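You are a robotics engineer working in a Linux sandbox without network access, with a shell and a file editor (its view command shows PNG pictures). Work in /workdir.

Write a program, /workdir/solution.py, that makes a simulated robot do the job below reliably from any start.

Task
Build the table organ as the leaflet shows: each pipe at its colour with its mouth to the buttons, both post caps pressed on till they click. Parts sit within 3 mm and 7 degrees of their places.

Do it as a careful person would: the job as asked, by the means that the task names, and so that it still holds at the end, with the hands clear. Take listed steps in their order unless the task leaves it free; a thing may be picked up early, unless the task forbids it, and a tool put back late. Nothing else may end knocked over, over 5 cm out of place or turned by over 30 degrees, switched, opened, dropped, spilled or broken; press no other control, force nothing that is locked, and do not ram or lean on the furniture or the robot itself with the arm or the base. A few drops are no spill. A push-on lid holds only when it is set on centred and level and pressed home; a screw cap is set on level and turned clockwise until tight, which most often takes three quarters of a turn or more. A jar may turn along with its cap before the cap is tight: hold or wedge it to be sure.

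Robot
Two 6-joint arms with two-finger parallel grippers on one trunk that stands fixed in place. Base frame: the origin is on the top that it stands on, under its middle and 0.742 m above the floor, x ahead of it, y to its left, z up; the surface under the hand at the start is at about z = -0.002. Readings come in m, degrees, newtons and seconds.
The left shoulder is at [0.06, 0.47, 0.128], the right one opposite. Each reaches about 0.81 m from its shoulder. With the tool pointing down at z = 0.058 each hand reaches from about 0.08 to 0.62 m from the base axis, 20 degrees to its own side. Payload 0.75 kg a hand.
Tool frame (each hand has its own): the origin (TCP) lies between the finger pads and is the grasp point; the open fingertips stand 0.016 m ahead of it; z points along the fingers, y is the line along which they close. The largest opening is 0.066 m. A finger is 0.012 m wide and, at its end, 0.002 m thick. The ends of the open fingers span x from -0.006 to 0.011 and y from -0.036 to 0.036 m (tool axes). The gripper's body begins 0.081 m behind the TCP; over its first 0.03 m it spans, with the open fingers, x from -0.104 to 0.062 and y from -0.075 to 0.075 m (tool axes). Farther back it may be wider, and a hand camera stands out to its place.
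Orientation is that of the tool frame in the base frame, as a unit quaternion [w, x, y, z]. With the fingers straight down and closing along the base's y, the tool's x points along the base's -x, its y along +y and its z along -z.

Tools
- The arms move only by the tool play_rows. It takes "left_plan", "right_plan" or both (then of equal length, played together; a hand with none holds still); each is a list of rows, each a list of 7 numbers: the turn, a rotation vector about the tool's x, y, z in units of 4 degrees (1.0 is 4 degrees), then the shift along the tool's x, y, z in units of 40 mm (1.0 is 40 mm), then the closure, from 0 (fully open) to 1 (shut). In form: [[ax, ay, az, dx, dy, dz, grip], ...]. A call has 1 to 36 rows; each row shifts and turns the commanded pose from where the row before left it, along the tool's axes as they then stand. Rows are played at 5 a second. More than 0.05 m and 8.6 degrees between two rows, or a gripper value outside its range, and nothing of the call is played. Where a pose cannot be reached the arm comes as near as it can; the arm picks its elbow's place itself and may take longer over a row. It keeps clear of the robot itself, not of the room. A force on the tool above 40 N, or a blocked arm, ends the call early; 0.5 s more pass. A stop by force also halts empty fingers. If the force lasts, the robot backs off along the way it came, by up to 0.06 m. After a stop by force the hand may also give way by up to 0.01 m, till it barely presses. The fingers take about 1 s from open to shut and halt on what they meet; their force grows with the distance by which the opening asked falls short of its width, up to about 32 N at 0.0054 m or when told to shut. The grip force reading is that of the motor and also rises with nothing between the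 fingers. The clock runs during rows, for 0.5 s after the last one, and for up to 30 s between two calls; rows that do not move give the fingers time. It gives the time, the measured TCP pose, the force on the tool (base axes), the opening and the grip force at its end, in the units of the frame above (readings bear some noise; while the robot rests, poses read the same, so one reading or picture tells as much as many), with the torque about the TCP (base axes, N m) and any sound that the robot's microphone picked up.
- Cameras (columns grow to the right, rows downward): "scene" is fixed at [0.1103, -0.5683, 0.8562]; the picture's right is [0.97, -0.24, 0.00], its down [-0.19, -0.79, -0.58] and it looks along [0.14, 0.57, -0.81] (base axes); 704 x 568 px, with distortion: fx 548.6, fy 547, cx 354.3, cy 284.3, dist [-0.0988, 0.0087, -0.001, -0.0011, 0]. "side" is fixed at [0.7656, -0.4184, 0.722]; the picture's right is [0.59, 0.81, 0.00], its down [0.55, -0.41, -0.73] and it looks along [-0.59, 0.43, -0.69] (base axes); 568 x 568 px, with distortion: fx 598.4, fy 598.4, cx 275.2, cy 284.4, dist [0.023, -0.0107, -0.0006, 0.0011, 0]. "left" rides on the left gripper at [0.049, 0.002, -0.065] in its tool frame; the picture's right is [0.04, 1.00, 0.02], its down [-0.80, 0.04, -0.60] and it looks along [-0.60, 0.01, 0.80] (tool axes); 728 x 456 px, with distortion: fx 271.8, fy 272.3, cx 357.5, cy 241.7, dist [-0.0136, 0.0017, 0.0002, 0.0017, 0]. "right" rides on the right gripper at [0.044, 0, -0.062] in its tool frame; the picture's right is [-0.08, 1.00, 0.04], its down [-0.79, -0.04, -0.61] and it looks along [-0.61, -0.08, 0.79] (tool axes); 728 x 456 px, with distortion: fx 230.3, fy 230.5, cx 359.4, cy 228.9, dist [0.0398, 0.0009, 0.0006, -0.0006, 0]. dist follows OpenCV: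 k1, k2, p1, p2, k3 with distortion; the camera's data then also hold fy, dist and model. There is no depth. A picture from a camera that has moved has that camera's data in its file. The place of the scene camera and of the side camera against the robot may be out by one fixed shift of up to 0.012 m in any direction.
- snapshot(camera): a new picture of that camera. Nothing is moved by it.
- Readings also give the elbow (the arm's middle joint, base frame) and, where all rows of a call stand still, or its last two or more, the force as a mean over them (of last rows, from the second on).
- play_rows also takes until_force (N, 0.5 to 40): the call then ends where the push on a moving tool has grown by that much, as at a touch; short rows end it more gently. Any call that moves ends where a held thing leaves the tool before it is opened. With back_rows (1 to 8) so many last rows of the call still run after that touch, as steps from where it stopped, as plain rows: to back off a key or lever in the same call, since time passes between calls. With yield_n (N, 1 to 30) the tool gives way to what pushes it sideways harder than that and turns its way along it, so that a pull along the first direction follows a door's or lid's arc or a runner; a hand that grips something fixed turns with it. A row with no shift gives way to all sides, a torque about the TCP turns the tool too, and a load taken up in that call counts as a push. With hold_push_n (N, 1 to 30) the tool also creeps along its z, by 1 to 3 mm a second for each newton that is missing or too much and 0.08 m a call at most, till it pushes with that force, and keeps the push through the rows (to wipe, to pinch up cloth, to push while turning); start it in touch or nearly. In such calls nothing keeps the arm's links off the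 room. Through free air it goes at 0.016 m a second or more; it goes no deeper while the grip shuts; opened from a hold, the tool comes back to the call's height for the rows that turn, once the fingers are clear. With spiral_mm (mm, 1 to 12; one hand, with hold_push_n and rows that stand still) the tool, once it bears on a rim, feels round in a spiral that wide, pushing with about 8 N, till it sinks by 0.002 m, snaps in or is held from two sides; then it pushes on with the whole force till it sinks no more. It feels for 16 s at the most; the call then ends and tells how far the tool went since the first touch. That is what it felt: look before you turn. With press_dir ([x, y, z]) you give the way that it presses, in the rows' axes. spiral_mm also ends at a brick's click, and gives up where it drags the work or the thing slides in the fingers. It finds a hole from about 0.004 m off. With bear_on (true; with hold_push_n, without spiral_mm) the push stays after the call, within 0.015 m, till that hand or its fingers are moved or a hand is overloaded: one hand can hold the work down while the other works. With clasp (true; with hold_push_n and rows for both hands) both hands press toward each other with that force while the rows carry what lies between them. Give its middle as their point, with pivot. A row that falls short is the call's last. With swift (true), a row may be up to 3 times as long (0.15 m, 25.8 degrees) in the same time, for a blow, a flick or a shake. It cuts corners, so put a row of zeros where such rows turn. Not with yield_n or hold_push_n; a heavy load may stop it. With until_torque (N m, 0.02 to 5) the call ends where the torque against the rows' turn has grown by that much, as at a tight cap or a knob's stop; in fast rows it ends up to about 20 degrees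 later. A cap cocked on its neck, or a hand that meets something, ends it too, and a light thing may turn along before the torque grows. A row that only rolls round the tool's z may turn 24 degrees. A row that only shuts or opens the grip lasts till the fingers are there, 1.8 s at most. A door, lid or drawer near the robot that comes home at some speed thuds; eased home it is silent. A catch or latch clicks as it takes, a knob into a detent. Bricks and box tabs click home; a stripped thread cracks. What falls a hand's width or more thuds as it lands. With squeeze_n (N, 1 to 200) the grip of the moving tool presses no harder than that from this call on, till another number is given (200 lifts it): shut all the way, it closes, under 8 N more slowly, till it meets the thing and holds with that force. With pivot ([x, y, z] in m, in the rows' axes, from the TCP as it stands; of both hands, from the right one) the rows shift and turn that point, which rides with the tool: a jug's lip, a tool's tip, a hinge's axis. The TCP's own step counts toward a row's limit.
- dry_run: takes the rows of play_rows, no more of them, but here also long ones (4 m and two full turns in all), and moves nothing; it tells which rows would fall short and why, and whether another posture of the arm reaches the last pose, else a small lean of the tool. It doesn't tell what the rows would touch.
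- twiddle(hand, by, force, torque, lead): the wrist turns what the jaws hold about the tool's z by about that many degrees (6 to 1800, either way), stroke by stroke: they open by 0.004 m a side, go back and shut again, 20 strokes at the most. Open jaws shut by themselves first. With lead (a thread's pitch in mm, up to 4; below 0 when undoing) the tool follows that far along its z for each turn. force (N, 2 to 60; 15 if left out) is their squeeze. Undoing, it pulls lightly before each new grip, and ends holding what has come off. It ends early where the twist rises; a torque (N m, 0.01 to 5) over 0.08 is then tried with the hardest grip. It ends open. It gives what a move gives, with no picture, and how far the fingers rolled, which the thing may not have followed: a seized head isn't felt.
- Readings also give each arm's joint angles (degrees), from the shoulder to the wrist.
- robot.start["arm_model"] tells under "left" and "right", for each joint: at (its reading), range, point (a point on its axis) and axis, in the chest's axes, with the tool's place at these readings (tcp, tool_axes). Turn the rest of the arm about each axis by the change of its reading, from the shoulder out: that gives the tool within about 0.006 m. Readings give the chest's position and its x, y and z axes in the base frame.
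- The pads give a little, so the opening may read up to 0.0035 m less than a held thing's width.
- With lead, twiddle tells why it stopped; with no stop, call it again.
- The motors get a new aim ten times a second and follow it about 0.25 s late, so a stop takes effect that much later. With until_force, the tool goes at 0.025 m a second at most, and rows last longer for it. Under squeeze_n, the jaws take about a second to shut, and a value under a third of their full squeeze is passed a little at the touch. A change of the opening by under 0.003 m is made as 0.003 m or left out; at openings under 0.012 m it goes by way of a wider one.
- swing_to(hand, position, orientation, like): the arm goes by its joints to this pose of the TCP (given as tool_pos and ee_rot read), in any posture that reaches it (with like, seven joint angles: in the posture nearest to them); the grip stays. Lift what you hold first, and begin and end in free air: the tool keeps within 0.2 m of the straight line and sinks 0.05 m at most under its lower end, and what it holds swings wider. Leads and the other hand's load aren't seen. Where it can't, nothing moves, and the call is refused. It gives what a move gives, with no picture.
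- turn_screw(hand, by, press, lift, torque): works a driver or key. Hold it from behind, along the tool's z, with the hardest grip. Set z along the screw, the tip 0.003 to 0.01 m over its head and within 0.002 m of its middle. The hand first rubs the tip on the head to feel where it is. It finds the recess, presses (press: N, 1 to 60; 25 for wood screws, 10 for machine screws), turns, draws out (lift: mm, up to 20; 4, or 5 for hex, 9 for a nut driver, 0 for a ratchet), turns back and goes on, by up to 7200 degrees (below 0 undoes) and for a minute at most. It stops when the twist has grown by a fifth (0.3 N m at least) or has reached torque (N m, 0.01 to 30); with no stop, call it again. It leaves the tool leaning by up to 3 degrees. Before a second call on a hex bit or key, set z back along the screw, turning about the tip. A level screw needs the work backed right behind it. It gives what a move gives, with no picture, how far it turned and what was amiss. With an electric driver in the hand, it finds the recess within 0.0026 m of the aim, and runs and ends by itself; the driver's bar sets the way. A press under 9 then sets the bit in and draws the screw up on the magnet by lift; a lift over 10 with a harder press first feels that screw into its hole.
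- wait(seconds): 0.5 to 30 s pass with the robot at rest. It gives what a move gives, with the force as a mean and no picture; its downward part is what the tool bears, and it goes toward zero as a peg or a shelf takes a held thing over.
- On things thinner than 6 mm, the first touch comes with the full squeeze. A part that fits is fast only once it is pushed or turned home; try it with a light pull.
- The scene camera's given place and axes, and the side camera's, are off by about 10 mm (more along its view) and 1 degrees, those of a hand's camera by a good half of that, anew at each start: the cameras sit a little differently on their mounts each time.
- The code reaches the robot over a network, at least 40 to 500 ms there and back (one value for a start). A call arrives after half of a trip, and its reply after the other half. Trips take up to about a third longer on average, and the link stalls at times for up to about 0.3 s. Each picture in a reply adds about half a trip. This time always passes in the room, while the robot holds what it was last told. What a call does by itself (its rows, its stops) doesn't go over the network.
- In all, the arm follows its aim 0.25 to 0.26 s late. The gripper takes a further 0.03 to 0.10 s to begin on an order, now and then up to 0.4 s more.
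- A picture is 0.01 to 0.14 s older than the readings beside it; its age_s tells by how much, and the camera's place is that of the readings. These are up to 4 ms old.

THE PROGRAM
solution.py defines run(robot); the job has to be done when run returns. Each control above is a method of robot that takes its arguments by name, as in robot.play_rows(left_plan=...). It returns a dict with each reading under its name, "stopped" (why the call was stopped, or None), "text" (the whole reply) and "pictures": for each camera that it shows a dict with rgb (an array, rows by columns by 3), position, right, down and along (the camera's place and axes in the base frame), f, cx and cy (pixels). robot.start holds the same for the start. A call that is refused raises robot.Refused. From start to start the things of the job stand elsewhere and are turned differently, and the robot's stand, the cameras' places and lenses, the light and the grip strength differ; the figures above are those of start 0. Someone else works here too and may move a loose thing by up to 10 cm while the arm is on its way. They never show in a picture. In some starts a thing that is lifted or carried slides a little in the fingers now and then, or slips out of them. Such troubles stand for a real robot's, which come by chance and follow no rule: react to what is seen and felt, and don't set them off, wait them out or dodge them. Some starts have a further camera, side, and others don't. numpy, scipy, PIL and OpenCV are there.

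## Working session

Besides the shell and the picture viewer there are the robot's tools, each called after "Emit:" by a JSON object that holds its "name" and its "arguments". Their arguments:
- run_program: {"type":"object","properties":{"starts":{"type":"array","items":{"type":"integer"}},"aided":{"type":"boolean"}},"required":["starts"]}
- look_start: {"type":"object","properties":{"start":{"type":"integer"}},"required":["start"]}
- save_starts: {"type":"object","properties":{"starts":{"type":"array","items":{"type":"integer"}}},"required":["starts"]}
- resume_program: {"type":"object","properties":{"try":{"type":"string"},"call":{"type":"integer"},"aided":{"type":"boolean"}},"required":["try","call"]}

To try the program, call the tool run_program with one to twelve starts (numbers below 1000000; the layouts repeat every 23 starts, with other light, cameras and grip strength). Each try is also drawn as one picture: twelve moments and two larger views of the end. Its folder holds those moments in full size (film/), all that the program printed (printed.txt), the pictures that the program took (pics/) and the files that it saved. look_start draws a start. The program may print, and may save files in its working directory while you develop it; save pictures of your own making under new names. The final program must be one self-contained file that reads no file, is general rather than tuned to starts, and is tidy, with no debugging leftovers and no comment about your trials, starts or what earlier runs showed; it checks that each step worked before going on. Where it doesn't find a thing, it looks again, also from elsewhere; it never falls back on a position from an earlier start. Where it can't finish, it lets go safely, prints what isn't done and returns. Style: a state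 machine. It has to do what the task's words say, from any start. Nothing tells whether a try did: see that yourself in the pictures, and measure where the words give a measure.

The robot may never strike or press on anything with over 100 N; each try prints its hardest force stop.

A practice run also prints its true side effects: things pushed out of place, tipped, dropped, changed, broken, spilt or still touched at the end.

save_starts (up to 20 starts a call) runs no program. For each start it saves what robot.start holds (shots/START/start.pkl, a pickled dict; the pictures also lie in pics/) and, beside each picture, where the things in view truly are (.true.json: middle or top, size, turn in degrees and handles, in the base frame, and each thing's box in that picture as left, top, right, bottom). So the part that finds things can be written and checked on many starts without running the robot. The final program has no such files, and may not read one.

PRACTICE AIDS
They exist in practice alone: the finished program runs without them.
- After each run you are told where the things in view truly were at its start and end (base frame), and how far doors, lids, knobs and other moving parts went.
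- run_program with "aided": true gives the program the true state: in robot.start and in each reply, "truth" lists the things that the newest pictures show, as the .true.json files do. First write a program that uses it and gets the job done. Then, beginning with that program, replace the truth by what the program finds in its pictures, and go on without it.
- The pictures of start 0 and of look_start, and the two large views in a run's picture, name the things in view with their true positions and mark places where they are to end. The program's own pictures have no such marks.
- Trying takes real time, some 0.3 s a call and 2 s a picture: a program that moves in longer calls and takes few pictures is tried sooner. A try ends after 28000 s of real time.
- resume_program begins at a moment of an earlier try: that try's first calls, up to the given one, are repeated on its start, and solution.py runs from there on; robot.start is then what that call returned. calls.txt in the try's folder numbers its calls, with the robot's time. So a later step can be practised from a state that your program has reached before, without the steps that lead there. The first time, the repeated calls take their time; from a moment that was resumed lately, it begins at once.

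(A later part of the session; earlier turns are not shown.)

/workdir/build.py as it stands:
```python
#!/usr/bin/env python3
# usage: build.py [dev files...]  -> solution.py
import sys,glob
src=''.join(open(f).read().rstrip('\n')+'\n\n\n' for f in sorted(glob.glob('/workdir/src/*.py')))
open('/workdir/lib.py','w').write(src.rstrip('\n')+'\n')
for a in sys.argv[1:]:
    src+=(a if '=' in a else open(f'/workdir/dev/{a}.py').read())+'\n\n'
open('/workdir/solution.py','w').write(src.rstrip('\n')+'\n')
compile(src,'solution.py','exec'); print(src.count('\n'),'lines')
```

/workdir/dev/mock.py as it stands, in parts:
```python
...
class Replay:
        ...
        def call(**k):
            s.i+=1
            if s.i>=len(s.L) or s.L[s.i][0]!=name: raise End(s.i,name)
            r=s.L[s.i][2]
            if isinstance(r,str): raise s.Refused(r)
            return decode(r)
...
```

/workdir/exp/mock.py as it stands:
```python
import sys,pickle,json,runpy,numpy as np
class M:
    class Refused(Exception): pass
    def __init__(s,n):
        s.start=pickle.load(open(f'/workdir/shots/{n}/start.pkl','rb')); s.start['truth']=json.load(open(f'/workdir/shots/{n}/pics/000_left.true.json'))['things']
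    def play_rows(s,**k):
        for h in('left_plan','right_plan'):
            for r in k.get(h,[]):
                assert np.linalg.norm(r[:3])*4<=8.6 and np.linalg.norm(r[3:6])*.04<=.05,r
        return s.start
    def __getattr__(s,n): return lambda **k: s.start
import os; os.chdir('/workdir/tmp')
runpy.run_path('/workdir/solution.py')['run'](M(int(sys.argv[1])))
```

```bash
cd /workdir && cat dev/mock.py dev/rec.py dev/trace.py dev/tools.py tmp/t20.py tmp/t18.py; cat py; cat mont.py
```

```text
import sys,pickle,json,runpy,os,cv2,numpy as np
def load(run):
    f=open(f'/workdir/runs/{run}/calls.pkl','rb'); out=[]
    try:
        while 1: out.append(pickle.load(f))
    except Exception: return out
def decode(r):
    if r.get('pictures'): r=dict(r,pictures={k:dict(p,rgb=cv2.imdecode(np.frombuffer(p['png'],np.uint8),1)) for k,p in r['pictures'].items()})
    return r
class End(BaseException): pass
class Replay:
    class Refused(Exception): pass
    def __init__(s,run): s.L=load(run); s.start=decode(s.L[0][2]); s.i=0
    def __getattr__(s,name):
        def call(**k):
            s.i+=1
            if s.i>=len(s.L) or s.L[s.i][0]!=name: raise End(s.i,name)
            r=s.L[s.i][2]
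            if isinstance(r,str): raise s.Refused(r)
            return decode(r)
        return call
import pickle, traceback, time, sys
LOG=[]
def log(*a):
    s=' '.join(np.array2string(x,precision=2,suppress_small=True,max_line_width=250) if isinstance(x,np.ndarray) else ('%.2f'%x if isinstance(x,(float,np.floating)) else str(x)) for x in a)
    s='%4d %6.1f p%-3d %s'%(Rec.n,Rec.t,Rec.pics,s)
    with open('log.txt','a') as f: f.write(s+'\n')
class Rec:
    n=0; t=0.0; pics=0; truth=None
    def __init__(s,robot):
        s.robot=robot; s.start=robot.start; s.Refused=robot.Refused; s.f=None if type(robot).__name__ in ('Replay','Mock') else open('calls.pkl','wb'); s.dump(('start',{},robot.start)); Rec.truth=robot.start.get('truth')
    def dump(s,e):
        if s.f is None: return
        r=e[2]
        if isinstance(r,dict) and r.get('pictures'):
            r=dict(r); r['pictures']={k:dict(p,rgb=None,png=cv2.imencode('.png',np.asarray(p['rgb']))[1].tobytes()) for k,p in r['pictures'].items()}
        pickle.dump((e[0],e[1],r),s.f); s.f.flush()
    def __getattr__(s,name):
        def call(**k):
            Rec.n+=1
            try: r=getattr(s.robot,name)(**k)
            except s.Refused as e:
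                s.dump((name,k,str(e))); log('REFUSED',name,e); raise
            s.dump((name,k,r)); Rec.t=r.get('time_s') or Rec.t; Rec.pics+=name=='snapshot'; Rec.truth=r.get('truth') or Rec.truth
            if r.get('stopped'): log('STOPPED',name,r['stopped'])
            extra=[l for l in r['text'].split('\n') if not l.startswith(('left','right','chest','time_s'))]
            if extra and name!='snapshot': log('TEXT',name,' | '.join(extra)[:300])
            return r
        return call
def run(robot):
    t=time.process_time()
    try: main(Rec(robot))
    except Exception: log(traceback.format_exc()); print(traceback.format_exc()[-300:])
    log('cpu',time.process_time()-t)
def wrap(cls,name,after=None,before=None):
    f=getattr(cls,name)
    def g(*a,**k):
        b=before(*a,**k) if before else None
        try: r=f(*a,**k)
        except Setback as e:
            if not hasattr(e,'seen'): e.seen=1; log('SETBACK',name,e)
            raise
        if after: after(r,b,*a,**k)
        return r
    g.__name__=name; setattr(cls,name,g)
def tw(f): t=twist_of(f); return np.r_[t[:3],t[3:]/DEG]
def gd(g):
    z=g.tool[:3,2]; return '%s(h%.0f p%.0f a%.0f)'%(g.arm.side[0],carry(g.tool,PAD)[2],np.arccos(np.clip(-z[2],-1,1))/DEG*(1 if g.tool[2,0]<=0 else -1),np.arctan2(-g.tool[0,1],g.tool[1,1])/DEG)
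FITS=open('fits.pkl','wb'); STATES=open('states.pkl','wb')
def keep(tag,part,view,frame,support,scene): pickle.dump((tag,part.name,view.p,frame,support,np.float32(scene.solids([part]))),FITS); FITS.flush()
def snapstate(b):
    sc=b.scene; ix=lambda L,o:None if o is None else L.index(o)
    return dict(n=Rec.n,pics=Rec.pics,chest=sc.chest,scale=sc.scale,surveyed=sc.surveyed,order=b.calibration.order,
      arms=[{k:(v if k!='palette' else {n:[np.median(s,0)] for n,s in v.items()}) if k!='lags' else v[-40:] for k,v in a.__dict__.items() if k not in('link','load','camera_skin')} for a in b.arms],
      parts=[(p.place,ix(b.arms,p.carrier),ix(b.seats,p.seat),p.votes) for p in sc.parts],clicked=[s.clicked for s in b.seats])
def restore(b,d):
    sc=b.scene; sc.chest,sc.scale,sc.surveyed,b.calibration.order=d['chest'],d['scale'],d['surveyed'],d['order']; b.calibration.count=lambda arm:12
    for a,e in zip(b.arms,d['arms']): a.__dict__.update(e)
    b.chest=Part('chest','chest',chest_shape(sc.scale),0); b.chest.place=sc.chest; sc.parts,b.seats=kit_parts(sc.scale),kit_seats(sc,d['order'])
    for s,c in zip(b.seats,d['clicked']): s.clicked=c
    for p,(pl,c,s,v) in zip(sc.parts,d['parts']):
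        p.place,p.votes=pl,v
        if c is not None: p.carrier=b.arms[c]; p.carrier.load=p
        if s is not None: p.seat=b.seats[s]; p.seat.part=p
def enter(name):
    def f(b):
        if b.seats: pickle.dump(dict(snapstate(b),state=name),STATES); STATES.flush()
        if name!='choose': log('STATE',name,b.seat and b.seat.name,'cpu %.0f'%time.process_time())
    return f
for n in ('calibrate','survey','choose','find','pick','carry_on','insert','recover','finish','press_cap','check','review','set_down','give_up'):
    if hasattr(Builder,n): wrap(Builder,n,before=enter(n))
def loc(s,f): return carry(inverse(s.scene.chest),f[:3,3])/s.scene.scale
wrap(Crew,'snap',lambda r,b,*a:setattr(r,'p',Rec.pics))
wrap(Crew,'study_chest',lambda r,b,s,arm,*a:log('cal',arm.side,s.calibration.count(arm),np.vstack(s.calibration.misses()).std(),s.scene.chest[:3,3],s.scene.scale*100,arm.offsets/DEG,arm.mount_error[:3]))
wrap(Planner,'chain',lambda r,b,s:log('chain',*map(gd,r)))
wrap(Hands,'spot',lambda r,b,s,p,v,u:log('spot',p.name,u,*((loc(s,p.pose).round(),p.pose[:3,2],p.votes if p.kind=='pipe' else '') if r else ('NO',))))
def _sight(r,b,s,p,v,*a): keep('sight',p,v,r.pose,r.support,s.scene); log('  sight',p.name,v.arm.side[0],v.p,r.support,r.count,r.change*r.spreads/leeway(1,1))
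wrap(Hands,'sight',_sight)
def _conf(r,b,s,p,v): keep('confirm',p,v,p.pose,r,s.scene); log('confirm',r,p.middle-b[0],turn_of(p.pose@inverse(b[1]))/DEG,loc(s,p.pose))
wrap(Hands,'confirm',_conf,lambda s,p,v:(p.middle,p.pose))
def _meas(r,b,s,p,seat,v):
    e=inverse(seat.frame)@r; log('measure',carry(e,seat.lead)-seat.lead,'over entry %.1f'%(e[2,3]-seat.entry),'lean',e[:2,2]/DEG,'yaw %.2f'%((np.arctan2(e[1,0],e[0,0])/DEG+90)%180-90),'vs model',carry(r,seat.lead)-carry(p.pose,seat.lead))
wrap(Hands,'measure',_meas)
wrap(Hands,'sink',lambda r,b,s,arm,d,*a:log('sink',d,'short',r,'moved',(arm.tool-b)[:3,3],s.link.state[arm.side+'_force']),lambda s,arm,*a:arm.tool)
wrap(Arm,'line',lambda r,b,s,goal,*a,**k:log('  line',s.side[0],'%.0f'%norm((goal-b)[:3,3]),'err(tool)',tw(inverse(goal)@s.tool)),lambda s,*a,**k:s.tool)
wrap(Arm,'shift',lambda r,b,s,way,*a:log('  shift',way,'err',(s.tool-b)[:3,3]-way),lambda s,*a:s.tool)
wrap(Arm,'press',lambda r,b,s,f:log('press',f,'moved',(s.tool-b)[:3,3],s.link.clicks),lambda s,*a:s.tool)
wrap(Arm,'travel',lambda r,b,s,c:log('  travel',s.side[0],len(c),(c[-1]/DEG).round(),'err',(s.tool-s.forward(c[-1]))[:3,3]))
wrap(Arm,'set_fingers',lambda r,b,s,o:o==0 and log('grip',s.side[0],s.opening))
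def main(robot):
    b=Builder(robot)
    if 'RESUME' in globals():
        import base64,zlib
        restore(b,pickle.loads(zlib.decompress(base64.b64decode(RESUME)))); b.calibrate=b.choose
    b.work()
import sys,os; sys.path[:0]=['/workdir','/workdir/dev']
os.environ['OPENBLAS_NUM_THREADS']='1'
from lib import *
import lib,pickle,time
from mock import *
from mont import mont
np.set_printoptions(precision=2,suppress=True,linewidth=220)
def getcal(c): return (c.scene.chest,c.scene.scale,[(a.offsets,a.mount_error) for a in c.arms])
def setcal(c,v):
    c.scene.chest,c.scene.scale=v[:2]
    for a,o in zip(c.arms,v[2]): a.offsets,a.mount_error=o
class Run:
    def __init__(s,run):
        s.run=run; r=Replay(run); s.c=Crew(r); s.L=r.L; s.truth=r.start.get('truth'); s.shots=[]; st=r.start
        for i,(n,k,rep) in enumerate(r.L):
            if isinstance(rep,str): continue
            if 'left_tool_pos' in rep: st=rep
            if n=='snapshot': s.shots.append((st,k['camera'],rep,i))
        f=f'/workdir/runs/{run}/cal.pkl'
        if os.path.exists(f): setcal(s.c,pickle.load(open(f,'rb')))
    def view(s,p):
        st,cam,rep,i=s.shots[p-1]; s.c.link.state=st
        v=View(s.c.arms[cam=='right'],decode(rep)['pictures'][cam],s.c.scene); v.p=p; return v
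    def savecal(s): pickle.dump(getcal(s.c),open(f'/workdir/runs/{s.run}/cal.pkl','wb'))
def draw(view,items,screens,half=None,size=360,centre=None):
    P=[]
    for shape,f in items:
        p,_=shape.edges(f,view.eye); P.append(view.project(p[view.shows(p,screens)]))
    A=np.vstack(P)
    if centre is None: centre=(A.min(0)+A.max(0))/2 if len(A) else np.array([364,228])
    if half is None: half=np.ptp(A,axis=0).max()/2+12 if len(A) else 300
    z=size/(2*half); M=np.array([[z,0,size/2-z*centre[0]],[0,z,size/2-z*centre[1]]])
    I=cv2.warpAffine(np.ascontiguousarray(view.rgb[...,::-1]),M,(size,size),flags=cv2.INTER_CUBIC); I=(255*(I/255.)**.75).astype(np.uint8)
    for k,p in enumerate(P):
        for q in p*z+M[:,2]: cv2.circle(I,tuple((q*8).round().astype(int)),6,[(0,255,0),(255,255,0),(255,0,255)][k%3],-1,cv2.LINE_AA,3)
    return I
def truthparts(r,truth=None):
    sc=r.c.scene; out=[]; kit=kit_parts(sc.scale)
    for t in truth or r.truth:
        n=t['name'].split()[0]; kind='pipe' if n in PIPES else 'rack' if 'rack' in t['name'] else 'button' if 'button' in t['name'] else 'cap' if 'cap' in t['name'] else None
        if not kind: continue
        p=next(p for p in kit if p.kind==kind and p.place is None and (kind!='pipe' or p.colour==n))
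        p.place=pose(1e3*np.array(t['centre']),spin_z((t['yaw']+90)*DEG))@pose(-p.shape.middle); p.tilt=t['tilt']; out.append(p)
    return out
def sideview(v,frame,half,zs,s,ppm=8):
    """picture laid on the plane through the frame's z axis that faces the camera"""
    e=carry(inverse(frame),v.eye); a=unit(np.cross(Z,e)); us=np.arange(-half,half+1e-6,1/ppm); ws=np.arange(zs[1],zs[0]-1e-6,-1/ppm)
    P=carry(frame,s*(ws[:,None,None]*Z+us[None,:,None]*a)); I=cv2.remap(np.ascontiguousarray(v.rgb[...,::-1]),v.project(P).astype(np.float32),None,cv2.INTER_CUBIC); I=(255*(I/255.)**.7).astype(np.uint8)
    for z in range(int(zs[0])//5*5,int(zs[1]),5): y=int((zs[1]-z)*ppm); cv2.line(I,(0,y),(8,y),(0,255,255)); cv2.putText(I,str(z),(9,y+4),0,.35,(0,255,255))
    for u in range(-int(half)//5*5,int(half)+1,5): x=int((u+half)*ppm); cv2.line(I,(x,0),(x,8),(0,255,255))
    cv2.putText(I,'el%d d%d'%(np.arcsin(unit(e-Z*np.mean(zs))[2])/DEG,norm(e-Z*np.mean(zs))),(30,24),0,.45,(0,255,255)); return I
from tools import *
os.chdir('tmp'); ns=dict(lib.__dict__); exec(open('../dev/trace.py').read().split('def tw')[1].split('FITS')[0].join(['def tw','']),ns); gd=ns['gd']
for n in map(int,sys.argv[1:]):
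    r=Run(f'011_start{n}'); sc=r.c.scene; sc.parts=truthparts(r); sc.surveyed=True; seats=kit_seats(sc,list(PIPES)); print(n,sc.chest[:3,3]); rng=np.random.default_rng(n)
    for s in (1,-1):
        p=kit_parts(sc.scale)[9]; p.place=pose(sc.at(-190,s*320,-35.4),spin_z(rng.uniform(0,7))@spin_y(np.pi/2)); sc.parts.append(p)
    for seat in seats:
        L=[p for p in sc.parts if not p.seat and p.kind==seat.kind and (p.kind!='pipe' or p.name==seat.name)]
        if not L: continue
        side=np.sign(carry(inverse(sc.chest),seat.frame[:3,3])[1]); p=min(L,key=lambda p:norm(p.middle-sc.at(-80,side*300,0))); t=time.time(); P=Planner(sc,p,seat)
        try: c=P.chain(); print('  ',seat.name,p.middle.round(),*map(gd,c),'%.1f %.1f'%(P.pick_cost(c[0],P.lift()),P.setting(c[-1])[0]),[(round(float(P.meeting(*q)[0]),1)) for q in zip(c,c[1:])],'t%.1f'%(time.time()-t))
        except Setback as e: print('  ',e,time.time()-t)
        p.place=seat.frame; p.seat=seat
from tools import *
ims=[]
for n in map(int,sys.argv[1:]):
    r=Run(f'011_start{n}'); sc=r.c.scene; rng=np.random.default_rng(0); T=truthparts(r)
    r.c.calibration.read_strip(r.view(3))
    for p in range(3,29): r.c.calibration.sample_colours(r.view(p))
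    V=[r.view(p) for p in (29,30,31,32,34,36,37,38,39,41) if p<=len(r.shots)]; sc.parts=kit_parts(sc.scale); print(n,r.c.calibration.order==list(PIPES))
    cs=lib.coloured_share; bf=lib.best_fit; L=[]
    def bf2(part,g,vs,S,rng):
        f=bf(part,g,vs,S,rng)
        if f[1]: L.append(type('F',(),dict(support=f[1],views=vs,screens=S,col=cs(part,f[0],vs,S))))
        return f
    lib.best_fit=bf2
    for p in sorted(sc.parts,key=lambda p:p.kind=='cap'):
        L.clear(); t=time.time(); p.place=detect(sc,p,V,p.kind!='cap',rng)
        e=min([norm(q.middle-p.middle) for q in T if q.name==p.name],default=-1) if p.place is not None else None
        if e is None or e>12 or e<0 or L[-1].support<.55 or L[-1].col<.4: print('  ',p.name,e and round(e,1),None if e is None else round(p.place[2,2],2),' '.join('%.2f/%.2f'%(f.support,f.col) for f in L if f.col>.1),'t',round(time.time()-t,1))
        if e is not None and (e>13 or e<0): ims.append(draw(L[-1].views[0],[(p.shape,p.place)],L[-1].screens,size=200))
    lib.best_fit=bf
mont(ims,'tmp/m.png',7)
#!/bin/bash
OPENBLAS_NUM_THREADS=1 PYTHONPATH=$PYTHONPATH:/workdir/dev:/workdir exec python3 "$@"
import sys,cv2,numpy as np
def mont(files,out,cols,w=None,labels=None):
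    ims=[cv2.imread(f) if isinstance(f,str) else f for f in files]
    if w: ims=[cv2.resize(i,(w,int(i.shape[0]*w/i.shape[1])),interpolation=cv2.INTER_AREA if w<i.shape[1] else cv2.INTER_CUBIC) for i in ims]
    H=max(i.shape[0] for i in ims);W=max(i.shape[1] for i in ims)
    rows=(len(ims)+cols-1)//cols
    M=np.zeros((rows*H,cols*W,3),np.uint8)
    for k,i in enumerate(ims):
        r,c=divmod(k,cols);M[r*H:r*H+i.shape[0],c*W:c*W+i.shape[1]]=i
        if labels: cv2.putText(M,str(labels[k]),(c*W+4,r*H+16),0,0.5,(0,255,255),1)
    cv2.imwrite(out,M)
if __name__=='__main__':
    mont(sys.argv[4:],sys.argv[1],int(sys.argv[2]),int(sys.argv[3]) or None,[f.split('/')[-1][:-4] if not f.startswith('shots') else f.split('/')[1] for f in sys.argv[4:]])
```

View /workdir/start0/pics/000_scene.png

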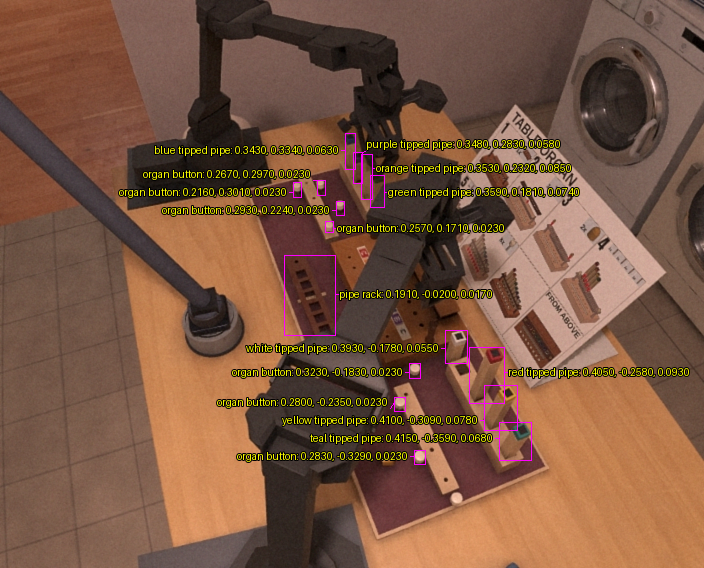

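```bash
cd /workdir && python3 - <<'E'
s=open('dev/mock.py').read()
s=s.replace("""        def call(**k):
            s.i+=1
""","""        def call(**k):
            if name=='wait' and s.i==0 and s.L[1][0]!='wait': return s.start
            s.i+=1
""")
open('dev/mock.py','w').write(s)
E
python3 build.py rec trace && time timeout 550 ./py tmp/t20.py 9 2
```

```text
1979 lines
9 [387.1  -10.17  44.11]
   rack [228.   2.  14.] r(h4 p20 a-90) 0.6 0.3 [] t0.1
   left cap [211. 292.  10.] l(h8 p75 a-0) 0.7 1.1 [] t0.5
   right cap [ 205. -310.   10.] r(h8 p60 a-0) 0.9 0.9 [] t0.5
   green pipe [420. 346.  72.] l(h125 p30 a-90) 0.6 0.3 [] t0.5
   yellow pipe [420. 293.  76.] l(h85 p30 a-90) 0.2 0.4 [] t0.5
   orange pipe [ 422. -267.   83.] r(h125 p45 a90) 2.2 0.5 [] t0.5
   red pipe [420. 188.  92.] l(h101 p15 a-90) 0.9 0.4 [] t0.6
   teal pipe [ 422. -319.   66.] r(h112 p30 a90) 0.4 0.3 [] t0.5
   blue pipe [ 422. -214.   61.] r(h102 p-15 a-90) 0.5 0.6 [] t0.4
   purple pipe [ 422. -372.   55.] r(h91 p-15 a-90) 0.3 0.4 [] t0.4
   white pipe [420. 241.  53.] l(h86 p45 a-90) r(h53 p65 a90) 0.4 1.8 [1.3] t1.0
   button 4 [315. 240.  20.] l(h30 p-15 a-0) 0.3 0.6 [] t0.5
   button 3 [350. 323.  20.] l(h30 p30 a-90) 0.3 1.7 [] t0.5
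   button 2 [370. 226.  20.] l(h30 p30 a90) 0.7 1.4 [] t0.5
   button 1 [468. 418.  12.] l(h30 p30 a60) 0.4 1.7 [] t0.5
   button 5 [ 294. -269.   20.] r(h30 p30 a-150) 0.3 1.7 [] t0.5
   button 6 [ 339. -329.   20.] r(h30 p30 a-30) 0.3 1.8 [] t0.5
   button 7 [ 368. -236.   20.] r(h30 p15 a120) 0.5 1.1 [] t0.5
2 [372.41   2.19  45.33]
   rack [222. -31.  14.] l(h4 p20 a90) 0.7 0.2 [] t0.0
   left cap [124. 273.  11.] l(h8 p-75 a180) 2.5 1.0 [] t0.5
   right cap [ 256. -329.   11.] r(h8 p-45 a180) 1.0 0.8 [] t0.5
   green pipe [362. 210.  73.] l(h103 p15 a-90) 0.7 0.8 [] t0.5
   yellow pipe [337. 312.  77.] l(h134 p30 a-90) 0.8 0.3 [] t0.6
   orange pipe [325. 364.  84.] l(h103 p30 a-90) 0.4 0.3 [] t0.6
   red pipe [ 467. -234.   93.] r(h166 p15 a90) l(h101 p65 a-90) 1.0 0.6 [1.2] t1.5
   teal pipe [ 455. -183.   67.] r(h94 p30 a90) 0.3 0.4 [] t0.5
   blue pipe [ 492. -337.   61.] r(h102 p30 a90) 0.6 0.4 [] t0.4
   purple pipe [ 480. -285.   56.] r(h73 p-30 a180) l(h55 p140 a-90) r(h92 p-45 a-90) 0.2 0.3 [1.2, 0.7] t1.5
   white pipe [350. 261.  53.] l(h87 p30 a-90) r(h53 p65 a90) 0.3 1.9 [1.1] t0.9
   button 4 [235. 288.  20.] l(h30 p-15 a-60) 0.3 0.6 [] t0.5
   button 3 [247. 236.  20.] l(h30 p-30 a-90) 0.4 1.5 [] t0.5
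   button 2 [281. 217.  20.] l(h30 p-30 a-60) 0.4 1.1 [] t0.5
   button 1 [223. 339.  20.] l(h30 p-30 a-30) 0.4 1.2 [] t0.5
   button 5 [ 429. -278.   20.] r(h30 p30 a120) 1.1 1.8 [] t0.5
   button 6 [ 405. -224.   20.] r(h30 p-30 a-30) 0.6 1.2 [] t0.5
   no way was found to bring the white button to its seat 0.4635007381439209
real	0m20.857s
user	0m20.464s
sys	0m0.099s
```

```bash
cd /workdir && time timeout 550 ./py tmp/t18.py 2 3 6 8 9 15 19
```

```text
2 True
   red pipe 20.4 0.99 0.78/0.62 t 0.9
   orange pipe 1.7 1.0 0.75/0.31 t 0.9
   blue pipe 13.1 1.0 0.72/0.56 t 0.5
   white button 126.5 1.0 0.62/0.99 t 0.6
   white button 13.7 1.0 0.79/0.61 t 0.6
   brass cap -1 -0.09 0.69/0.78 t 0.4
   brass cap None None  t 0.2
3 True
   white button 127.8 1.0 0.58/0.95 t 0.6
   white button 132.9 1.0 0.42/0.98 t 0.6
   brass cap -1 -0.09 0.72/0.97 t 0.4
   brass cap -1 -0.02 0.61/0.63 t 0.4
6 True
   white button 64.8 1.0 0.59/0.99 t 0.8
   white button 236.9 0.96 0.47/0.97 t 0.8
   brass cap -1 0.07 0.65/0.93 t 0.5
   brass cap -1 -0.05 0.69/0.44 t 0.4
8 True
   white button 64.8 1.0 0.82/0.93 t 0.6
   brass cap -1 -0.16 0.71/0.96 t 0.4
   brass cap -1 -0.12 0.58/0.44 t 0.3
9 True
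   white button None None  t 0.6
   brass cap -1 -0.22 0.64/0.99 t 0.4
   brass cap -1 -0.0 0.72/0.68 t 0.4
15 True
   white button 47.5 1.0 0.72/0.99 t 0.6
   brass cap -1 -0.2 0.60/0.53 t 0.5
   brass cap -1 0.03 0.62/0.39 t 0.4
19 True
   red pipe None None  t 0.7
   white button None None  t 0.6
   brass cap -1 1.0 0.82/0.98 t 0.5
   brass cap -1 0.01 0.77/0.86 t 0.5
real	1m29.193s
user	1m22.922s
sys	0m5.484s
```

Emit:
{"name": "run_program", "arguments": {"starts": [9,2,3,6], "aided": true}}

```text
start 9: the program ran to its end; ended at 358 s after 235 calls; force stops 0; side effects: the hand isn't clear of organ rack; picture: runs/013_start9/film.png
truly, at the start (base frame, m): pipe rack middle [0.228, 0.002, 0.014], turned 92.0 degrees; red tipped pipe middle [0.42, 0.188, 0.092], turned 90.0 degrees; organ button middle [0.37, 0.226, 0.02], turned -160.0 degrees; orange tipped pipe middle [0.422, -0.267, 0.083], turned 90.0 degrees; organ button middle [0.315, 0.24, 0.02], turned -78.0 degrees; yellow tipped pipe middle [0.42, 0.293, 0.076], turned -84.0 degrees; organ button middle [0.35, 0.323, 0.02], turned 85.0 degrees; green tipped pipe middle [0.42, 0.346, 0.072], turned 90.0 degrees; organ button middle [0.468, 0.418, 0.012], turned -68.0 degrees; teal tipped pipe middle [0.422, -0.319, 0.066], turned 174.0 degrees; organ button middle [0.368, -0.236, 0.02], turned -86.0 degrees; blue tipped pipe middle [0.422, -0.214, 0.061], turned 90.0 degrees; organ button middle [0.294, -0.269, 0.02], turned -165.0 degrees; purple tipped pipe middle [0.422, -0.372, 0.055], turned -6.0 degrees; organ button middle [0.339, -0.329, 0.02], turned -130.0 degrees; white tipped pipe middle [0.42, 0.241, 0.053], turned 6.0 degrees
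truly, at the end (base frame, m): pipe rack middle [0.389, -0.013, 0.102], turned 90.0 degrees; red tipped pipe middle [0.42, 0.188, 0.092], turned 90.0 degrees; organ button middle [0.37, 0.226, 0.02], turned -160.0 degrees; orange tipped pipe middle [0.422, -0.267, 0.083], turned 90.0 degrees; organ button middle [0.315, 0.24, 0.02], turned -78.0 degrees; yellow tipped pipe middle [0.42, 0.293, 0.076], turned -84.0 degrees; organ button middle [0.35, 0.323, 0.02], turned 85.0 degrees; green tipped pipe middle [0.42, 0.346, 0.072], turned 90.0 degrees; organ button middle [0.468, 0.418, 0.012], turned -68.0 degrees; teal tipped pipe middle [0.422, -0.319, 0.066], turned 174.0 degrees; organ button middle [0.368, -0.236, 0.02], turned -86.0 degrees; blue tipped pipe middle [0.422, -0.214, 0.061], turned 90.0 degrees; organ button middle [0.294, -0.269, 0.02], turned -165.0 degrees; purple tipped pipe middle [0.422, -0.372, 0.055], turned -6.0 degrees; organ button middle [0.339, -0.329, 0.02], turned -130.0 degrees; white tipped pipe middle [0.42, 0.241, 0.053], turned 6.0 degrees
Setback: the dark rack did not enter
Setback: no way was found to bring the brass cap to its seat
Setback: no way was found to bring the brass cap to its seat
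Setback: no way was found to bring the brass cap to its seat
Setback: no way was found to bring the brass cap to its seat
Setback: no way was found to bring the brass cap to its seat

start 2: the simulator could not run this start; take another

start 3: the program ran to its end; ended at 515 s after 318 calls; force stops 0; side effects: none; picture: runs/013_start3/film.png
truly, at the start (base frame, m): pipe rack middle [0.256, -0.052, 0.01], turned 98.0 degrees; red tipped pipe middle [0.411, 0.294, 0.088], turned 0.0 degrees; organ button middle [0.317, 0.179, 0.016], turned -28.0 degrees; orange tipped pipe middle [0.406, 0.347, 0.08], turned 96.0 degrees; organ button middle [0.377, 0.2, 0.016], turned 41.0 degrees; yellow tipped pipe middle [0.416, 0.242, 0.073], turned 96.0 degrees; organ button middle [0.275, 0.241, 0.016], turned -133.0 degrees; green tipped pipe middle [0.473, -0.315, 0.069], turned -169.0 degrees; organ button middle [0.37, 0.363, 0.016], turned -87.0 degrees; teal tipped pipe middle [0.478, -0.367, 0.062], turned -169.0 degrees; organ button middle [0.38, -0.207, 0.016], turned 111.0 degrees; blue tipped pipe middle [0.468, -0.263, 0.057], turned -78.0 degrees; organ button middle [0.398, -0.286, 0.016], turned 85.0 degrees; purple tipped pipe middle [0.462, -0.21, 0.052], turned -87.0 degrees; organ button middle [0.368, -0.326, 0.016], turned 109.0 degrees; white tipped pipe middle [0.422, 0.19, 0.049], turned 3.0 degrees
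truly, at the end (base frame, m): pipe rack middle [0.411, -0.013, 0.098], turned 96.0 degrees; red tipped pipe middle [0.411, 0.294, 0.088], turned 0.0 degrees; organ button middle [0.317, 0.179, 0.016], turned -28.0 degrees; orange tipped pipe middle [0.406, 0.347, 0.08], turned 96.0 degrees; organ button middle [0.377, 0.2, 0.016], turned 41.0 degrees; yellow tipped pipe middle [0.416, 0.242, 0.073], turned 96.0 degrees; organ button middle [0.275, 0.241, 0.016], turned -133.0 degrees; green tipped pipe middle [0.473, -0.315, 0.069], turned -169.0 degrees; organ button middle [0.37, 0.363, 0.016], turned -87.0 degrees; teal tipped pipe middle [0.478, -0.367, 0.062], turned -169.0 degrees; organ button middle [0.38, -0.207, 0.016], turned 111.0 degrees; blue tipped pipe middle [0.468, -0.263, 0.057], turned -78.0 degrees; organ button middle [0.398, -0.286, 0.016], turned 85.0 degrees; purple tipped pipe middle [0.462, -0.21, 0.052], turned -87.0 degrees; organ button middle [0.368, -0.326, 0.016], turned 109.0 degrees; white tipped pipe middle [0.422, 0.19, 0.049], turned 3.0 degrees
Setback: the brass cap could not be made out at its seat
Setback: no free way for the left arm
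Setback: no free way for the left arm
Setback: no free way for the left arm
Setback: no free way for the left arm

start 6: the program ran to its end; ended at 661 s after 385 calls; force stops 0; side effects: organ pipe yellow is still touched; organ finial1 was dropped, not set down; picture: runs/013_start6/film.png
truly, at the start (base frame, m): pipe rack middle [0.277, 0.08, 0.017], turned 96.0 degrees; red tipped pipe middle [0.431, 0.381, 0.096], turned 95.0 degrees; organ button middle [0.406, 0.249, 0.023], turned -105.0 degrees; orange tipped pipe middle [0.441, 0.276, 0.087], turned -177.0 degrees; organ button middle [0.314, 0.305, 0.023], turned -159.0 degrees; yellow tipped pipe middle [0.489, -0.233, 0.08], turned 95.0 degrees; organ button middle [0.282, 0.327, 0.023], turned -177.0 degrees; green tipped pipe middle [0.427, 0.434, 0.076], turned 101.0 degrees; organ button middle [0.343, 0.455, 0.023], turned 149.0 degrees; teal tipped pipe middle [0.484, -0.18, 0.069], turned -177.0 degrees; organ button middle [0.416, -0.108, 0.023], turned -50.0 degrees; blue tipped pipe middle [0.436, 0.329, 0.064], turned 95.0 degrees; organ button middle [0.347, -0.209, 0.023], turned 179.0 degrees; purple tipped pipe middle [0.494, -0.286, 0.059], turned 101.0 degrees; organ button middle [0.402, -0.237, 0.023], turned 101.0 degrees; white tipped pipe middle [0.479, -0.127, 0.056], turned 95.0 degrees
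truly, at the end (base frame, m): pipe rack middle [0.429, 0.071, 0.105], turned 95.0 degrees; red tipped pipe middle [0.432, 0.381, 0.096], turned 95.0 degrees; organ button middle [0.406, 0.249, 0.023], turned -105.0 degrees; orange tipped pipe middle [0.442, 0.276, 0.087], turned -177.0 degrees; organ button middle [0.315, 0.305, 0.023], turned -159.0 degrees; yellow tipped pipe middle [0.49, -0.233, 0.139], turned 96.0 degrees; organ button middle [0.283, 0.326, 0.023], turned -177.0 degrees; green tipped pipe middle [0.41, 0.081, 0.149], turned -83.0 degrees; organ button middle [0.343, 0.455, 0.023], turned 149.0 degrees; teal tipped pipe middle [0.485, -0.18, 0.069], turned -177.0 degrees; organ button middle [0.416, -0.108, 0.023], turned -50.0 degrees; blue tipped pipe middle [0.437, 0.328, 0.064], turned 95.0 degrees; organ button middle [0.347, -0.209, 0.023], turned 179.0 degrees; purple tipped pipe middle [0.495, -0.286, 0.059], turned 101.0 degrees; organ button middle [0.402, -0.237, 0.023], turned 101.0 degrees; white tipped pipe middle [0.48, -0.127, 0.056], turned 95.0 degrees
Setback: the dark rack did not enter
Setback: no way was found to bring the yellow pipe to its seat
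Setback: no way was found to bring the yellow pipe to its seat
Setback: no way was found to bring the yellow pipe to its seat
Setback: no way was found to bring the yellow pipe to its seat
Setback: no way was found to bring the yellow pipe to its seat
```

```bash
cd /workdir && ls runs/013_start6 && grep -v "travel" runs/013_start6/log.txt | cut -c1-200 | head -150
```

```text
calls.pkl
calls.txt
film
film.png
fits.pkl
log.txt
pics
printed.txt
solution.py
states.pkl
   3    1.8 p2   STATE calibrate None cpu 1
  25   52.8 p8   cal left 6 0.12 [437.79  78.22  46.6 ] 96.49 [-0.24  0.38 -0.02  3.52 -1.21  3.2 ] [-1.09 -0.75 -0.1 ]
  43   88.4 p14  cal left 12 0.25 [438.    79.33  47.28] 96.33 [-0.2   0.21  0.08  3.55 -1.14  3.21] [-1.04 -0.68  0.47]
  64  137.8 p20  cal right 6 0.23 [426.35  68.41  47.21] 96.36 [ 0.3  -0.13  0.07 -1.35  1.36  0.23] [ 1.53 -2.56 -7.8 ]
  82  173.1 p26  cal right 12 0.36 [426.74  68.77  48.22] 96.49 [ 0.23 -0.13 -0.05 -1.38  1.35 -0.41] [ 2.42 -1.94 -8.55]
  82  173.1 p26  STATE survey None cpu 23
 114  228.1 p36  spot dark rack True [-155.   24.  -37.] [0.01 0.01 1.  ] 
 114  228.1 p36    sight red pipe l 34 0.78 165 [ 0.76 -0.17  0.89 -0.41 -0.5   0.07]
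 114  228.1 p36    sight red pipe l 35 0.81 165 [ 0.17 -0.1  -0.26  0.02  0.02  0.2 ]
 114  228.1 p36    sight red pipe l 33 0.66 172 [ 1.63  6.   -0.97 -1.36  0.45 -0.83]
 114  228.1 p36    sight red pipe l 36 0.68 15 [-0.27  3.2  -0.05 -0.82 -0.07 -0.24]
 114  228.1 p36    sight red pipe r 29 0.51 33 [-1.34  0.51  1.74  0.55  2.21 -0.12]
 114  228.1 p36  spot red pipe True [ 36. 319. -49.] [0.01 0.   1.  ] [ 0.    0.    0.   -0.24]
 114  228.1 p36    sight orange pipe l 33 0.76 97 [ 1.19  0.68 -2.03  2.24  0.47  0.13]
 114  228.1 p36    sight orange pipe l 34 0.70 159 [ 0.17 -0.12 -0.04 -0.19 -0.1   0.34]
 114  228.1 p36    sight orange pipe r 29 0.55 91 [-1.48  1.15 -0.29  1.36  1.25 -0.94]
 114  228.1 p36    sight orange pipe l 35 0.81 40 [-0.3   1.   -0.04  0.37  0.48  0.23]
 114  228.1 p36    sight orange pipe l 32 0.54 16 [-1.26  0.8  -0.52  0.89  0.91  0.08]
 114  228.1 p36  spot orange pipe True [ 38. 203. -44.] [-0.03  0.04  1.  ] [ 0.   -0.28 -0.43 -0.04]
 114  228.1 p36    sight yellow pipe r 29 0.72 175 [ 0.31  0.22 -0.33 -0.07  0.13  0.09]
 114  228.1 p36    sight yellow pipe r 30 0.86 160 [ 0.37 -0.25 -1.65  1.6  -1.64  1.22]
 114  228.1 p36    sight yellow pipe r 28 0.79 153 [-0.04 -2.    0.34  0.69 -2.19  0.79]
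 114  228.1 p36    sight yellow pipe r 31 0.73 31 [ 1.52 -1.56 -0.01  1.42 -0.9  -0.02]
 114  228.1 p36  spot yellow pipe True [  32. -322.  -45.] [0.02 0.02 1.  ] [ 0.   -0.15 -0.31 -0.04]
 114  228.1 p36    sight green pipe l 34 0.67 143 [ 0.43 -0.01 -0.44 -0.07  0.07 -0.45]
 114  228.1 p36    sight green pipe l 36 0.54 106 [-4.13  0.04  3.95 -0.36 -0.58  0.01]
 114  228.1 p36    sight green pipe l 35 0.68 94 [-0.63  0.46 -0.05  0.07  1.16 -0.44]
 114  228.1 p36    sight green pipe l 33 0.68 150 [ 0.72  5.1  -1.94 -2.21 -0.2  -0.68]
 114  228.1 p36    sight green pipe r 29 0.55 11 [ 1.05 -0.99 -2.85 -0.77 -1.04  0.16]
 114  228.1 p36  spot green pipe True [ 34. 374. -49.] [0.02 0.   1.  ] [ 0.    0.    0.   -0.27]
 114  228.1 p36    sight teal pipe r 28 0.79 138 [ 0.4  -0.2  -0.45 -0.02 -0.05  0.44]
 114  228.1 p36    sight teal pipe r 29 0.74 148 [ 0.96  4.14 -1.47 -0.26  0.74  0.57]
 114  228.1 p36    sight teal pipe r 30 0.80 148 [-0.63  2.13 -0.33 -0.32  0.42  0.47]
 114  228.1 p36  spot teal pipe True [  37. -266.  -46.] [-0.01 -0.    1.  ] [ 0.    0.   -0.36 -0.11]
 114  228.1 p36    sight blue pipe l 33 0.64 141 [ 0.39  0.31 -0.59 -0.12  0.09 -0.31]
 114  228.1 p36    sight blue pipe l 34 0.72 140 [ 1.22 -2.3  -0.55  1.32 -0.44 -3.06]
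 114  228.1 p36    sight blue pipe l 35 0.81 140 [ 1.16 -2.16 -1.03  1.12 -0.92 -3.  ]
 114  228.1 p36    sight blue pipe r 29 0.58 54 [-4.86  0.9   2.23  0.19  1.82 -0.06]
 114  228.1 p36  spot blue pipe True [ 33. 263. -48.] [0.02 0.02 1.  ] [ 0.   -0.17 -0.33 -0.14]
 114  228.1 p36    sight purple pipe r 29 0.76 100 [ 0.13  0.05 -0.21  0.09  0.14  0.58]
 114  228.1 p36    sight purple pipe r 30 0.86 100 [ 0.58 -0.39 -2.69  0.11 -2.09 -0.02]
 114  228.1 p36    sight purple pipe r 31 0.67 126 [-0.02 -0.81  0.21  0.74 -0.55 -0.41]
 114  228.1 p36    sight purple pipe r 28 0.72 126 [ 1.58 -3.03 -1.77  2.25 -2.3   0.83]
 114  228.1 p36  spot purple pipe True [  29. -376.  -45.] [0.05 0.02 1.  ] [ 0.14  0.    0.   -0.15]
 114  228.1 p36    sight white pipe r 28 0.78 93 [ 0.28  0.02 -0.38  0.06 -0.13  0.75]
 114  228.1 p36    sight white pipe r 29 0.67 150 [-2.34 -0.24  3.33 -0.61  3.1   1.14]
 114  228.1 p36    sight white pipe r 30 0.70 42 [-1.81  1.09 -1.48  1.    1.24  1.31]
 114  228.1 p36    sight white pipe l 32 0.64 11 [-1.63 -1.41 -0.02 -0.68  0.79  0.46]
 114  228.1 p36  spot white pipe True [  41. -211.  -47.] [-0.04  0.01  1.  ] [ 0.    0.   -0.13 -0.31]
 114  228.1 p36  spot white button True [-48. 404. -45.] [-0.03 -0.    1.  ] 
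 114  228.1 p36  spot white button True [ -4. 187. -45.] [-0.08 -0.03  1.  ] 
 114  228.1 p36  spot white button True [-124.  277.  -46.] [-0.01  0.03  1.  ] 
 114  228.1 p36  spot white button True [-109. -279.  -45.] [-0.03 -0.05  1.  ] 
 114  228.1 p36  spot white button True [ -28. -182.  -46.] [-0.02 -0.01  1.  ] 
 114  228.1 p36  spot white button True [ -34. -511.  -56.] [-0.01 -0.    1.  ] 
 114  228.1 p36  spot white button True [ -75. -376.  -42.] [-0.03  0.02  1.  ] 
 114  228.1 p36  spot white button True NO
 114  228.1 p36  spot brass cap False [-210.  253.  -38.] [ 0.96 -0.26  0.07] 
 114  228.1 p36  spot brass cap False NO
 114  228.1 p36  spot white button False [  14. -611.  -32.] [-0.15  0.98  0.08] 
 114  228.1 p36  STATE pick rack cpu 38
 114  228.1 p36  chain l(h4 p20 a-90)
 118  250.1 p37  confirm True [0.27 0.12 0.09] [ 0.13  0.32 -0.13] [-155.02   24.35  -36.77]
 119  252.5 p37    line l 17 err(tool) [ 0.8  -0.62  0.76 -0.16  0.16  0.04]
 120  254.1 p37    line l 10 err(tool) [ 0.62 -0.28  0.46 -0.13  0.15 -0.03]
 121  255.9 p37  grip l 41.80
 122  258.1 p37    line l 35 err(tool) [ 0.16 -0.13  2.01  0.22  0.46  0.12]
 122  258.1 p37  STATE carry_on rack cpu 39
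 123  258.1 p38    sight dark rack l 38 0.78 288 [ 0.05  0.14 -0.37 -0.31 -0.14  0.29]
 123  258.1 p38  chain l(h3 p20 a-90)
 123  258.1 p38  STATE insert rack cpu 39
 129  267.5 p40    sight dark rack l 40 0.87 288 [ 0.19  0.03  0.24  0.37  0.07 -0.07]
 130  267.5 p41    sight dark rack l 40 0.87 288 [-0. -0. -0.  0.  0.  0.]
 130  267.5 p41    sight chest chest l 40 0.87 106 [ 0.53  0.29  0.61 -0.    0.19 -0.24]
 130  267.5 p41    sight dark rack r 41 0.80 325 [-1.11 -0.23  0.11  0.4  -1.47  0.4 ]
 130  267.5 p41    sight chest chest r 41 0.82 253 [-1.2   0.85  0.04 -0.07 -0.46 -0.06]
 130  267.5 p41  measure [-1.36 -0.25 42.99] over entry 24.0 lean [-0.44 -0.53] yaw 0.11 vs model [-0.87 -0.97  0.22]
 131  271.2 p41    line l 11 err(tool) [ 0.    0.5  -1.34 -0.02 -0.19 -0.07]
 132  271.2 p42    sight dark rack l 42 0.86 291 [ 0.06  0.43  0.09 -0.03  0.04  0.  ]
 133  271.2 p43    sight dark rack l 42 0.86 291 [ 0.  0. -0.  0. -0.  0.]
 133  271.2 p43    sight chest chest l 42 0.87 105 [ 0.73  0.34  0.48 -0.04  0.2  -0.25]
 133  271.2 p43    sight dark rack r 43 0.83 419 [-1.35 -0.11 -0.08  0.32 -1.08  0.32]
 133  271.2 p43    sight chest chest r 43 0.81 253 [-1.09  0.78 -0.03 -0.06 -0.45 -0.02]
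 133  271.2 p43  measure [ 0.22 -2.99 33.97] over entry 15.0 lean [0.24 0.16] yaw 0.07 vs model [-0.83 -0.82  0.07]
 134  274.1 p43    shift [-0.63  1.75 -7.97] err [-0.21 -0.63 -1.81]
 135  274.1 p44    sight dark rack l 44 0.87 288 [-0.05 -0.41 -0.01  0.04 -0.02 -0.02]
 136  274.1 p45    sight dark rack l 44 0.87 288 [-0.  0.  0.  0. -0.  0.]
 136  274.1 p45    sight chest chest l 44 0.88 88 [ 0.64  0.29  0.53 -0.01  0.22 -0.27]
 136  274.1 p45    sight dark rack r 45 0.91 424 [-1.14 -0.02 -0.09  0.34 -1.05  0.36]
 136  274.1 p45    sight chest chest r 45 0.74 236 [-1.05  0.77 -0.08 -0.05 -0.48 -0.02]
 136  274.1 p45  measure [-0.81 -1.67 24.31] over entry 5.3 lean [0.41 0.07] yaw -0.04 vs model [-0.68 -0.65  0.15]
 137  276.9 p45    shift [ 0.67  1.73 -2.8 ] err [-0.59  0.04 -1.15]
 138  276.9 p46    sight dark rack l 46 0.84 289 [-0.19  0.14 -0.53 -0.07 -0.1   0.07]
 139  276.9 p47    sight dark rack l 46 0.84 289 [ 0.  0. -0. -0. -0.  0.]
 139  276.9 p47    sight chest chest l 46 0.87 87 [ 0.6   0.28  0.64 -0.03  0.24 -0.25]
 139  276.9 p47    sight dark rack r 47 0.90 423 [-1.26  0.04 -0.34  0.34 -0.94  0.29]
 139  276.9 p47    sight chest chest r 47 0.76 218 [-1.08  0.86 -0.05 -0.08 -0.49 -0.08]
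 139  276.9 p47  measure [-0.32  0.15 20.59] over entry 1.6 lean [ 0.51 -0.04] yaw -0.08 vs model [-0.56 -0.63 -0.17]
 140  280.1 p47    shift [-0.   -0.   -7.58] err [ 0.88 -0.42  4.86]
 140  280.1 p47  sink 7.58 short 4.86 moved [ 0.88 -0.42 -2.72] [0.7, -2.5, 3.2]
 141  282.3 p47    line l 24 err(tool) [ 1.45  0.71  4.15  0.11  0.19 -0.25]
 142  282.3 p48    sight dark rack l 48 0.88 289 [-0.13 -0.06  0.25  0.15  0.78 -0.03]
 143  282.3 p49    sight dark rack l 48 0.88 289 [-0.  0.  0. -0. -0.  0.]
 143  282.3 p49    sight chest chest l 48 0.86 106 [ 0.62  0.13  0.75 -0.06  0.17 -0.23]
 143  282.3 p49    sight dark rack r 49 0.83 372 [-1.26  0.02 -0.21  0.35 -1.18  0.29]
 143  282.3 p49    sight chest chest r 49 0.82 254 [-1.13  0.8  -0.04 -0.07 -0.47 -0.03]
 143  282.3 p49  measure [ 0.84 -0.69 37.42] over entry 18.4 lean [ 0.46 -0.66] yaw 0.03 vs model [-0.79 -0.7  -0.04]
 144  285.4 p49    line l 5 err(tool) [-1.06  0.86 -2.83 -0.15  0.01  0.21]
 145  285.4 p50    sight dark rack l 50 0.88 288 [ 0.11 -0.13  0.31 -0.08 -0.    0.03]
 146  285.4 p51    sight dark rack l 50 0.88 288 [ 0. -0. -0.  0. -0.  0.]
 146  285.4 p51    sight chest chest l 50 0.87 102 [ 0.5   0.5   0.86 -0.    0.16 -0.25]
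 146  285.4 p51    sight dark rack r 51 0.85 420 [-1.09 -0.31 -0.17  0.35 -1.09  0.36]
 146  285.4 p51    sight chest chest r 51 0.82 254 [-1.06  0.77 -0.02 -0.06 -0.43 -0.01]
 146  285.4 p51  measure [ 0.18 -3.86 35.72] over entry 16.7 lean [-0.28  0.01] yaw -0.12 vs model [-0.65 -0.97 -0.02]
 147  288.6 p51    shift [-0.66  2.62 -9.71] err [-2.07 -0.69 -1.63]
 148  288.6 p52    sight dark rack l 52 0.87 288 [ 0.32  0.08  0.2   0.01 -0.1   0.05]
 149  288.6 p53    sight dark rack l 52 0.87 288 [ 0. -0. -0. -0. -0. -0.]
 149  288.6 p53    sight chest chest l 52 0.88 88 [ 0.65  0.56  0.58  0.01  0.22 -0.23]
 149  288.6 p53    sight dark rack r 53 0.91 424 [-1.17 -0.41 -0.14  0.33 -0.91  0.31]
 149  288.6 p53    sight chest chest r 53 0.77 223 [-1.03  0.8  -0.06 -0.08 -0.46 -0.04]
 149  288.6 p53  measure [-2.27 -1.45 24.14] over entry 5.1 lean [-0.06 -0.08] yaw -0.41 vs model [-0.6  -0.99  0.05]
 150  291.4 p53    shift [ 2.14  1.64 -2.63] err [-2.21 -1.97  1.48]
 151  291.4 p54    sight dark rack l 54 0.84 287 [-0.37 -0.41 -0.54  0.04  0.1  -0.1 ]
 152  291.4 p55    sight dark rack l 54 0.84 287 [-0. -0. -0. -0.  0. -0.]
 152  291.4 p55    sight chest chest l 54 0.88 88 [ 0.58  0.27  0.68  0.01  0.26 -0.28]
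 152  291.4 p55    sight dark rack r 55 0.91 420 [-1.08 -0.08 -0.26  0.32 -0.9   0.3 ]
 152  291.4 p55    sight chest chest r 55 0.79 220 [-1.02  0.79 -0.07 -0.05 -0.44 -0.04]
 152  291.4 p55  measure [-2.64 -1.68 23.52] over entry 4.5 lean [-0.15  0.03] yaw -0.79 vs model [-0.51 -0.69 -0.07]
 153  294.9 p55    shift [ -0.    -0.   -10.51] err [-0.16 -0.32  6.32]
 153  294.9 p55  sink 10.51 short 6.32 moved [-0.16 -0.32 -4.19] [6.1, -4.5, 5.4]
 154  297.1 p55    line l 24 err(tool) [ 1.34 -1.22  2.99  0.28  0.07 -0.14]
 155  297.1 p56    sight dark rack l 56 0.88 289 [ 0.19  0.55  0.07 -0.05  0.61  0.11]
 156  297.1 p57    sight dark rack l 56 0.88 289 [ 0. -0. -0. -0.  0.  0.]
 156  297.1 p57    sight chest chest l 56 0.87 106 [ 0.62  0.35  0.75 -0.08  0.14 -0.24]
 156  297.1 p57    sight dark rack r 57 0.84 366 [-1.4   0.01 -0.26  0.33 -0.9   0.31]
 156  297.1 p57    sight chest chest r 57 0.82 252 [-1.14  0.91 -0.07 -0.08 -0.46 -0.05]
 156  297.1 p57  measure [-3.67 -1.76 39.91] over entry 20.9 lean [-0.25 -0.25] yaw -0.83 vs model [-0.69 -0.75 -0.11]
 157  300.5 p57    line l 10 err(tool) [-1.79 -1.24 -3.32 -0.14 -0.04  0.45]
 158  300.5 p58    sight dark rack l 58 0.89 289 [-0.25 -0.02 -0.31  0.    0.02 -0.  ]
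 159  300.5 p59    sight dark rack l 58 0.89 289 [-0.   -0.   -0.    0.   -0.01  0.  ]
 159  300.5 p59    sight chest chest l 58 0.88 106 [ 0.66  0.11  0.78 -0.08  0.19 -0.23]
 159  300.5 p59    sight dark rack r 59 0.81 389 [-1.3   0.19 -0.38  0.32 -0.79  0.34]
 159  300.5 p59    sight chest chest r 59 0.81 252 [-1.15  0.94 -0.04 -0.09 -0.48 -0.08]
 159  300.5 p59  measure [ 2.64  0.13 36.98] over entry 18.0 lean [-0.2   0.03] yaw -0.37 vs model [-0.55 -0.53 -0.27]
 160  303.6 p59    shift [ -1.43  -0.09 -10.97] err [0.96 0.67 1.5 ]
 161  303.6 p60    sight dark rack l 60 0.87 289 [ 0.27 -0.04  0.29  0.15 -0.04 -0.08]
 162  303.6 p61    sight dark rack l 60 0.87 289 [ 0. -0. -0.  0. -0. -0.]
 162  303.6 p61    sight chest chest l 60 0.83 107 [ 0.41  0.69  0.39 -0.23  0.28 -0.14]
 162  303.6 p61    sight dark rack r 61 0.88 422 [-0.94  0.04 -0.14  0.33 -0.96  0.27]
 162  303.6 p61    sight chest chest r 61 0.81 251 [-1.06  0.9   0.06 -0.08 -0.48 -0.05]
```

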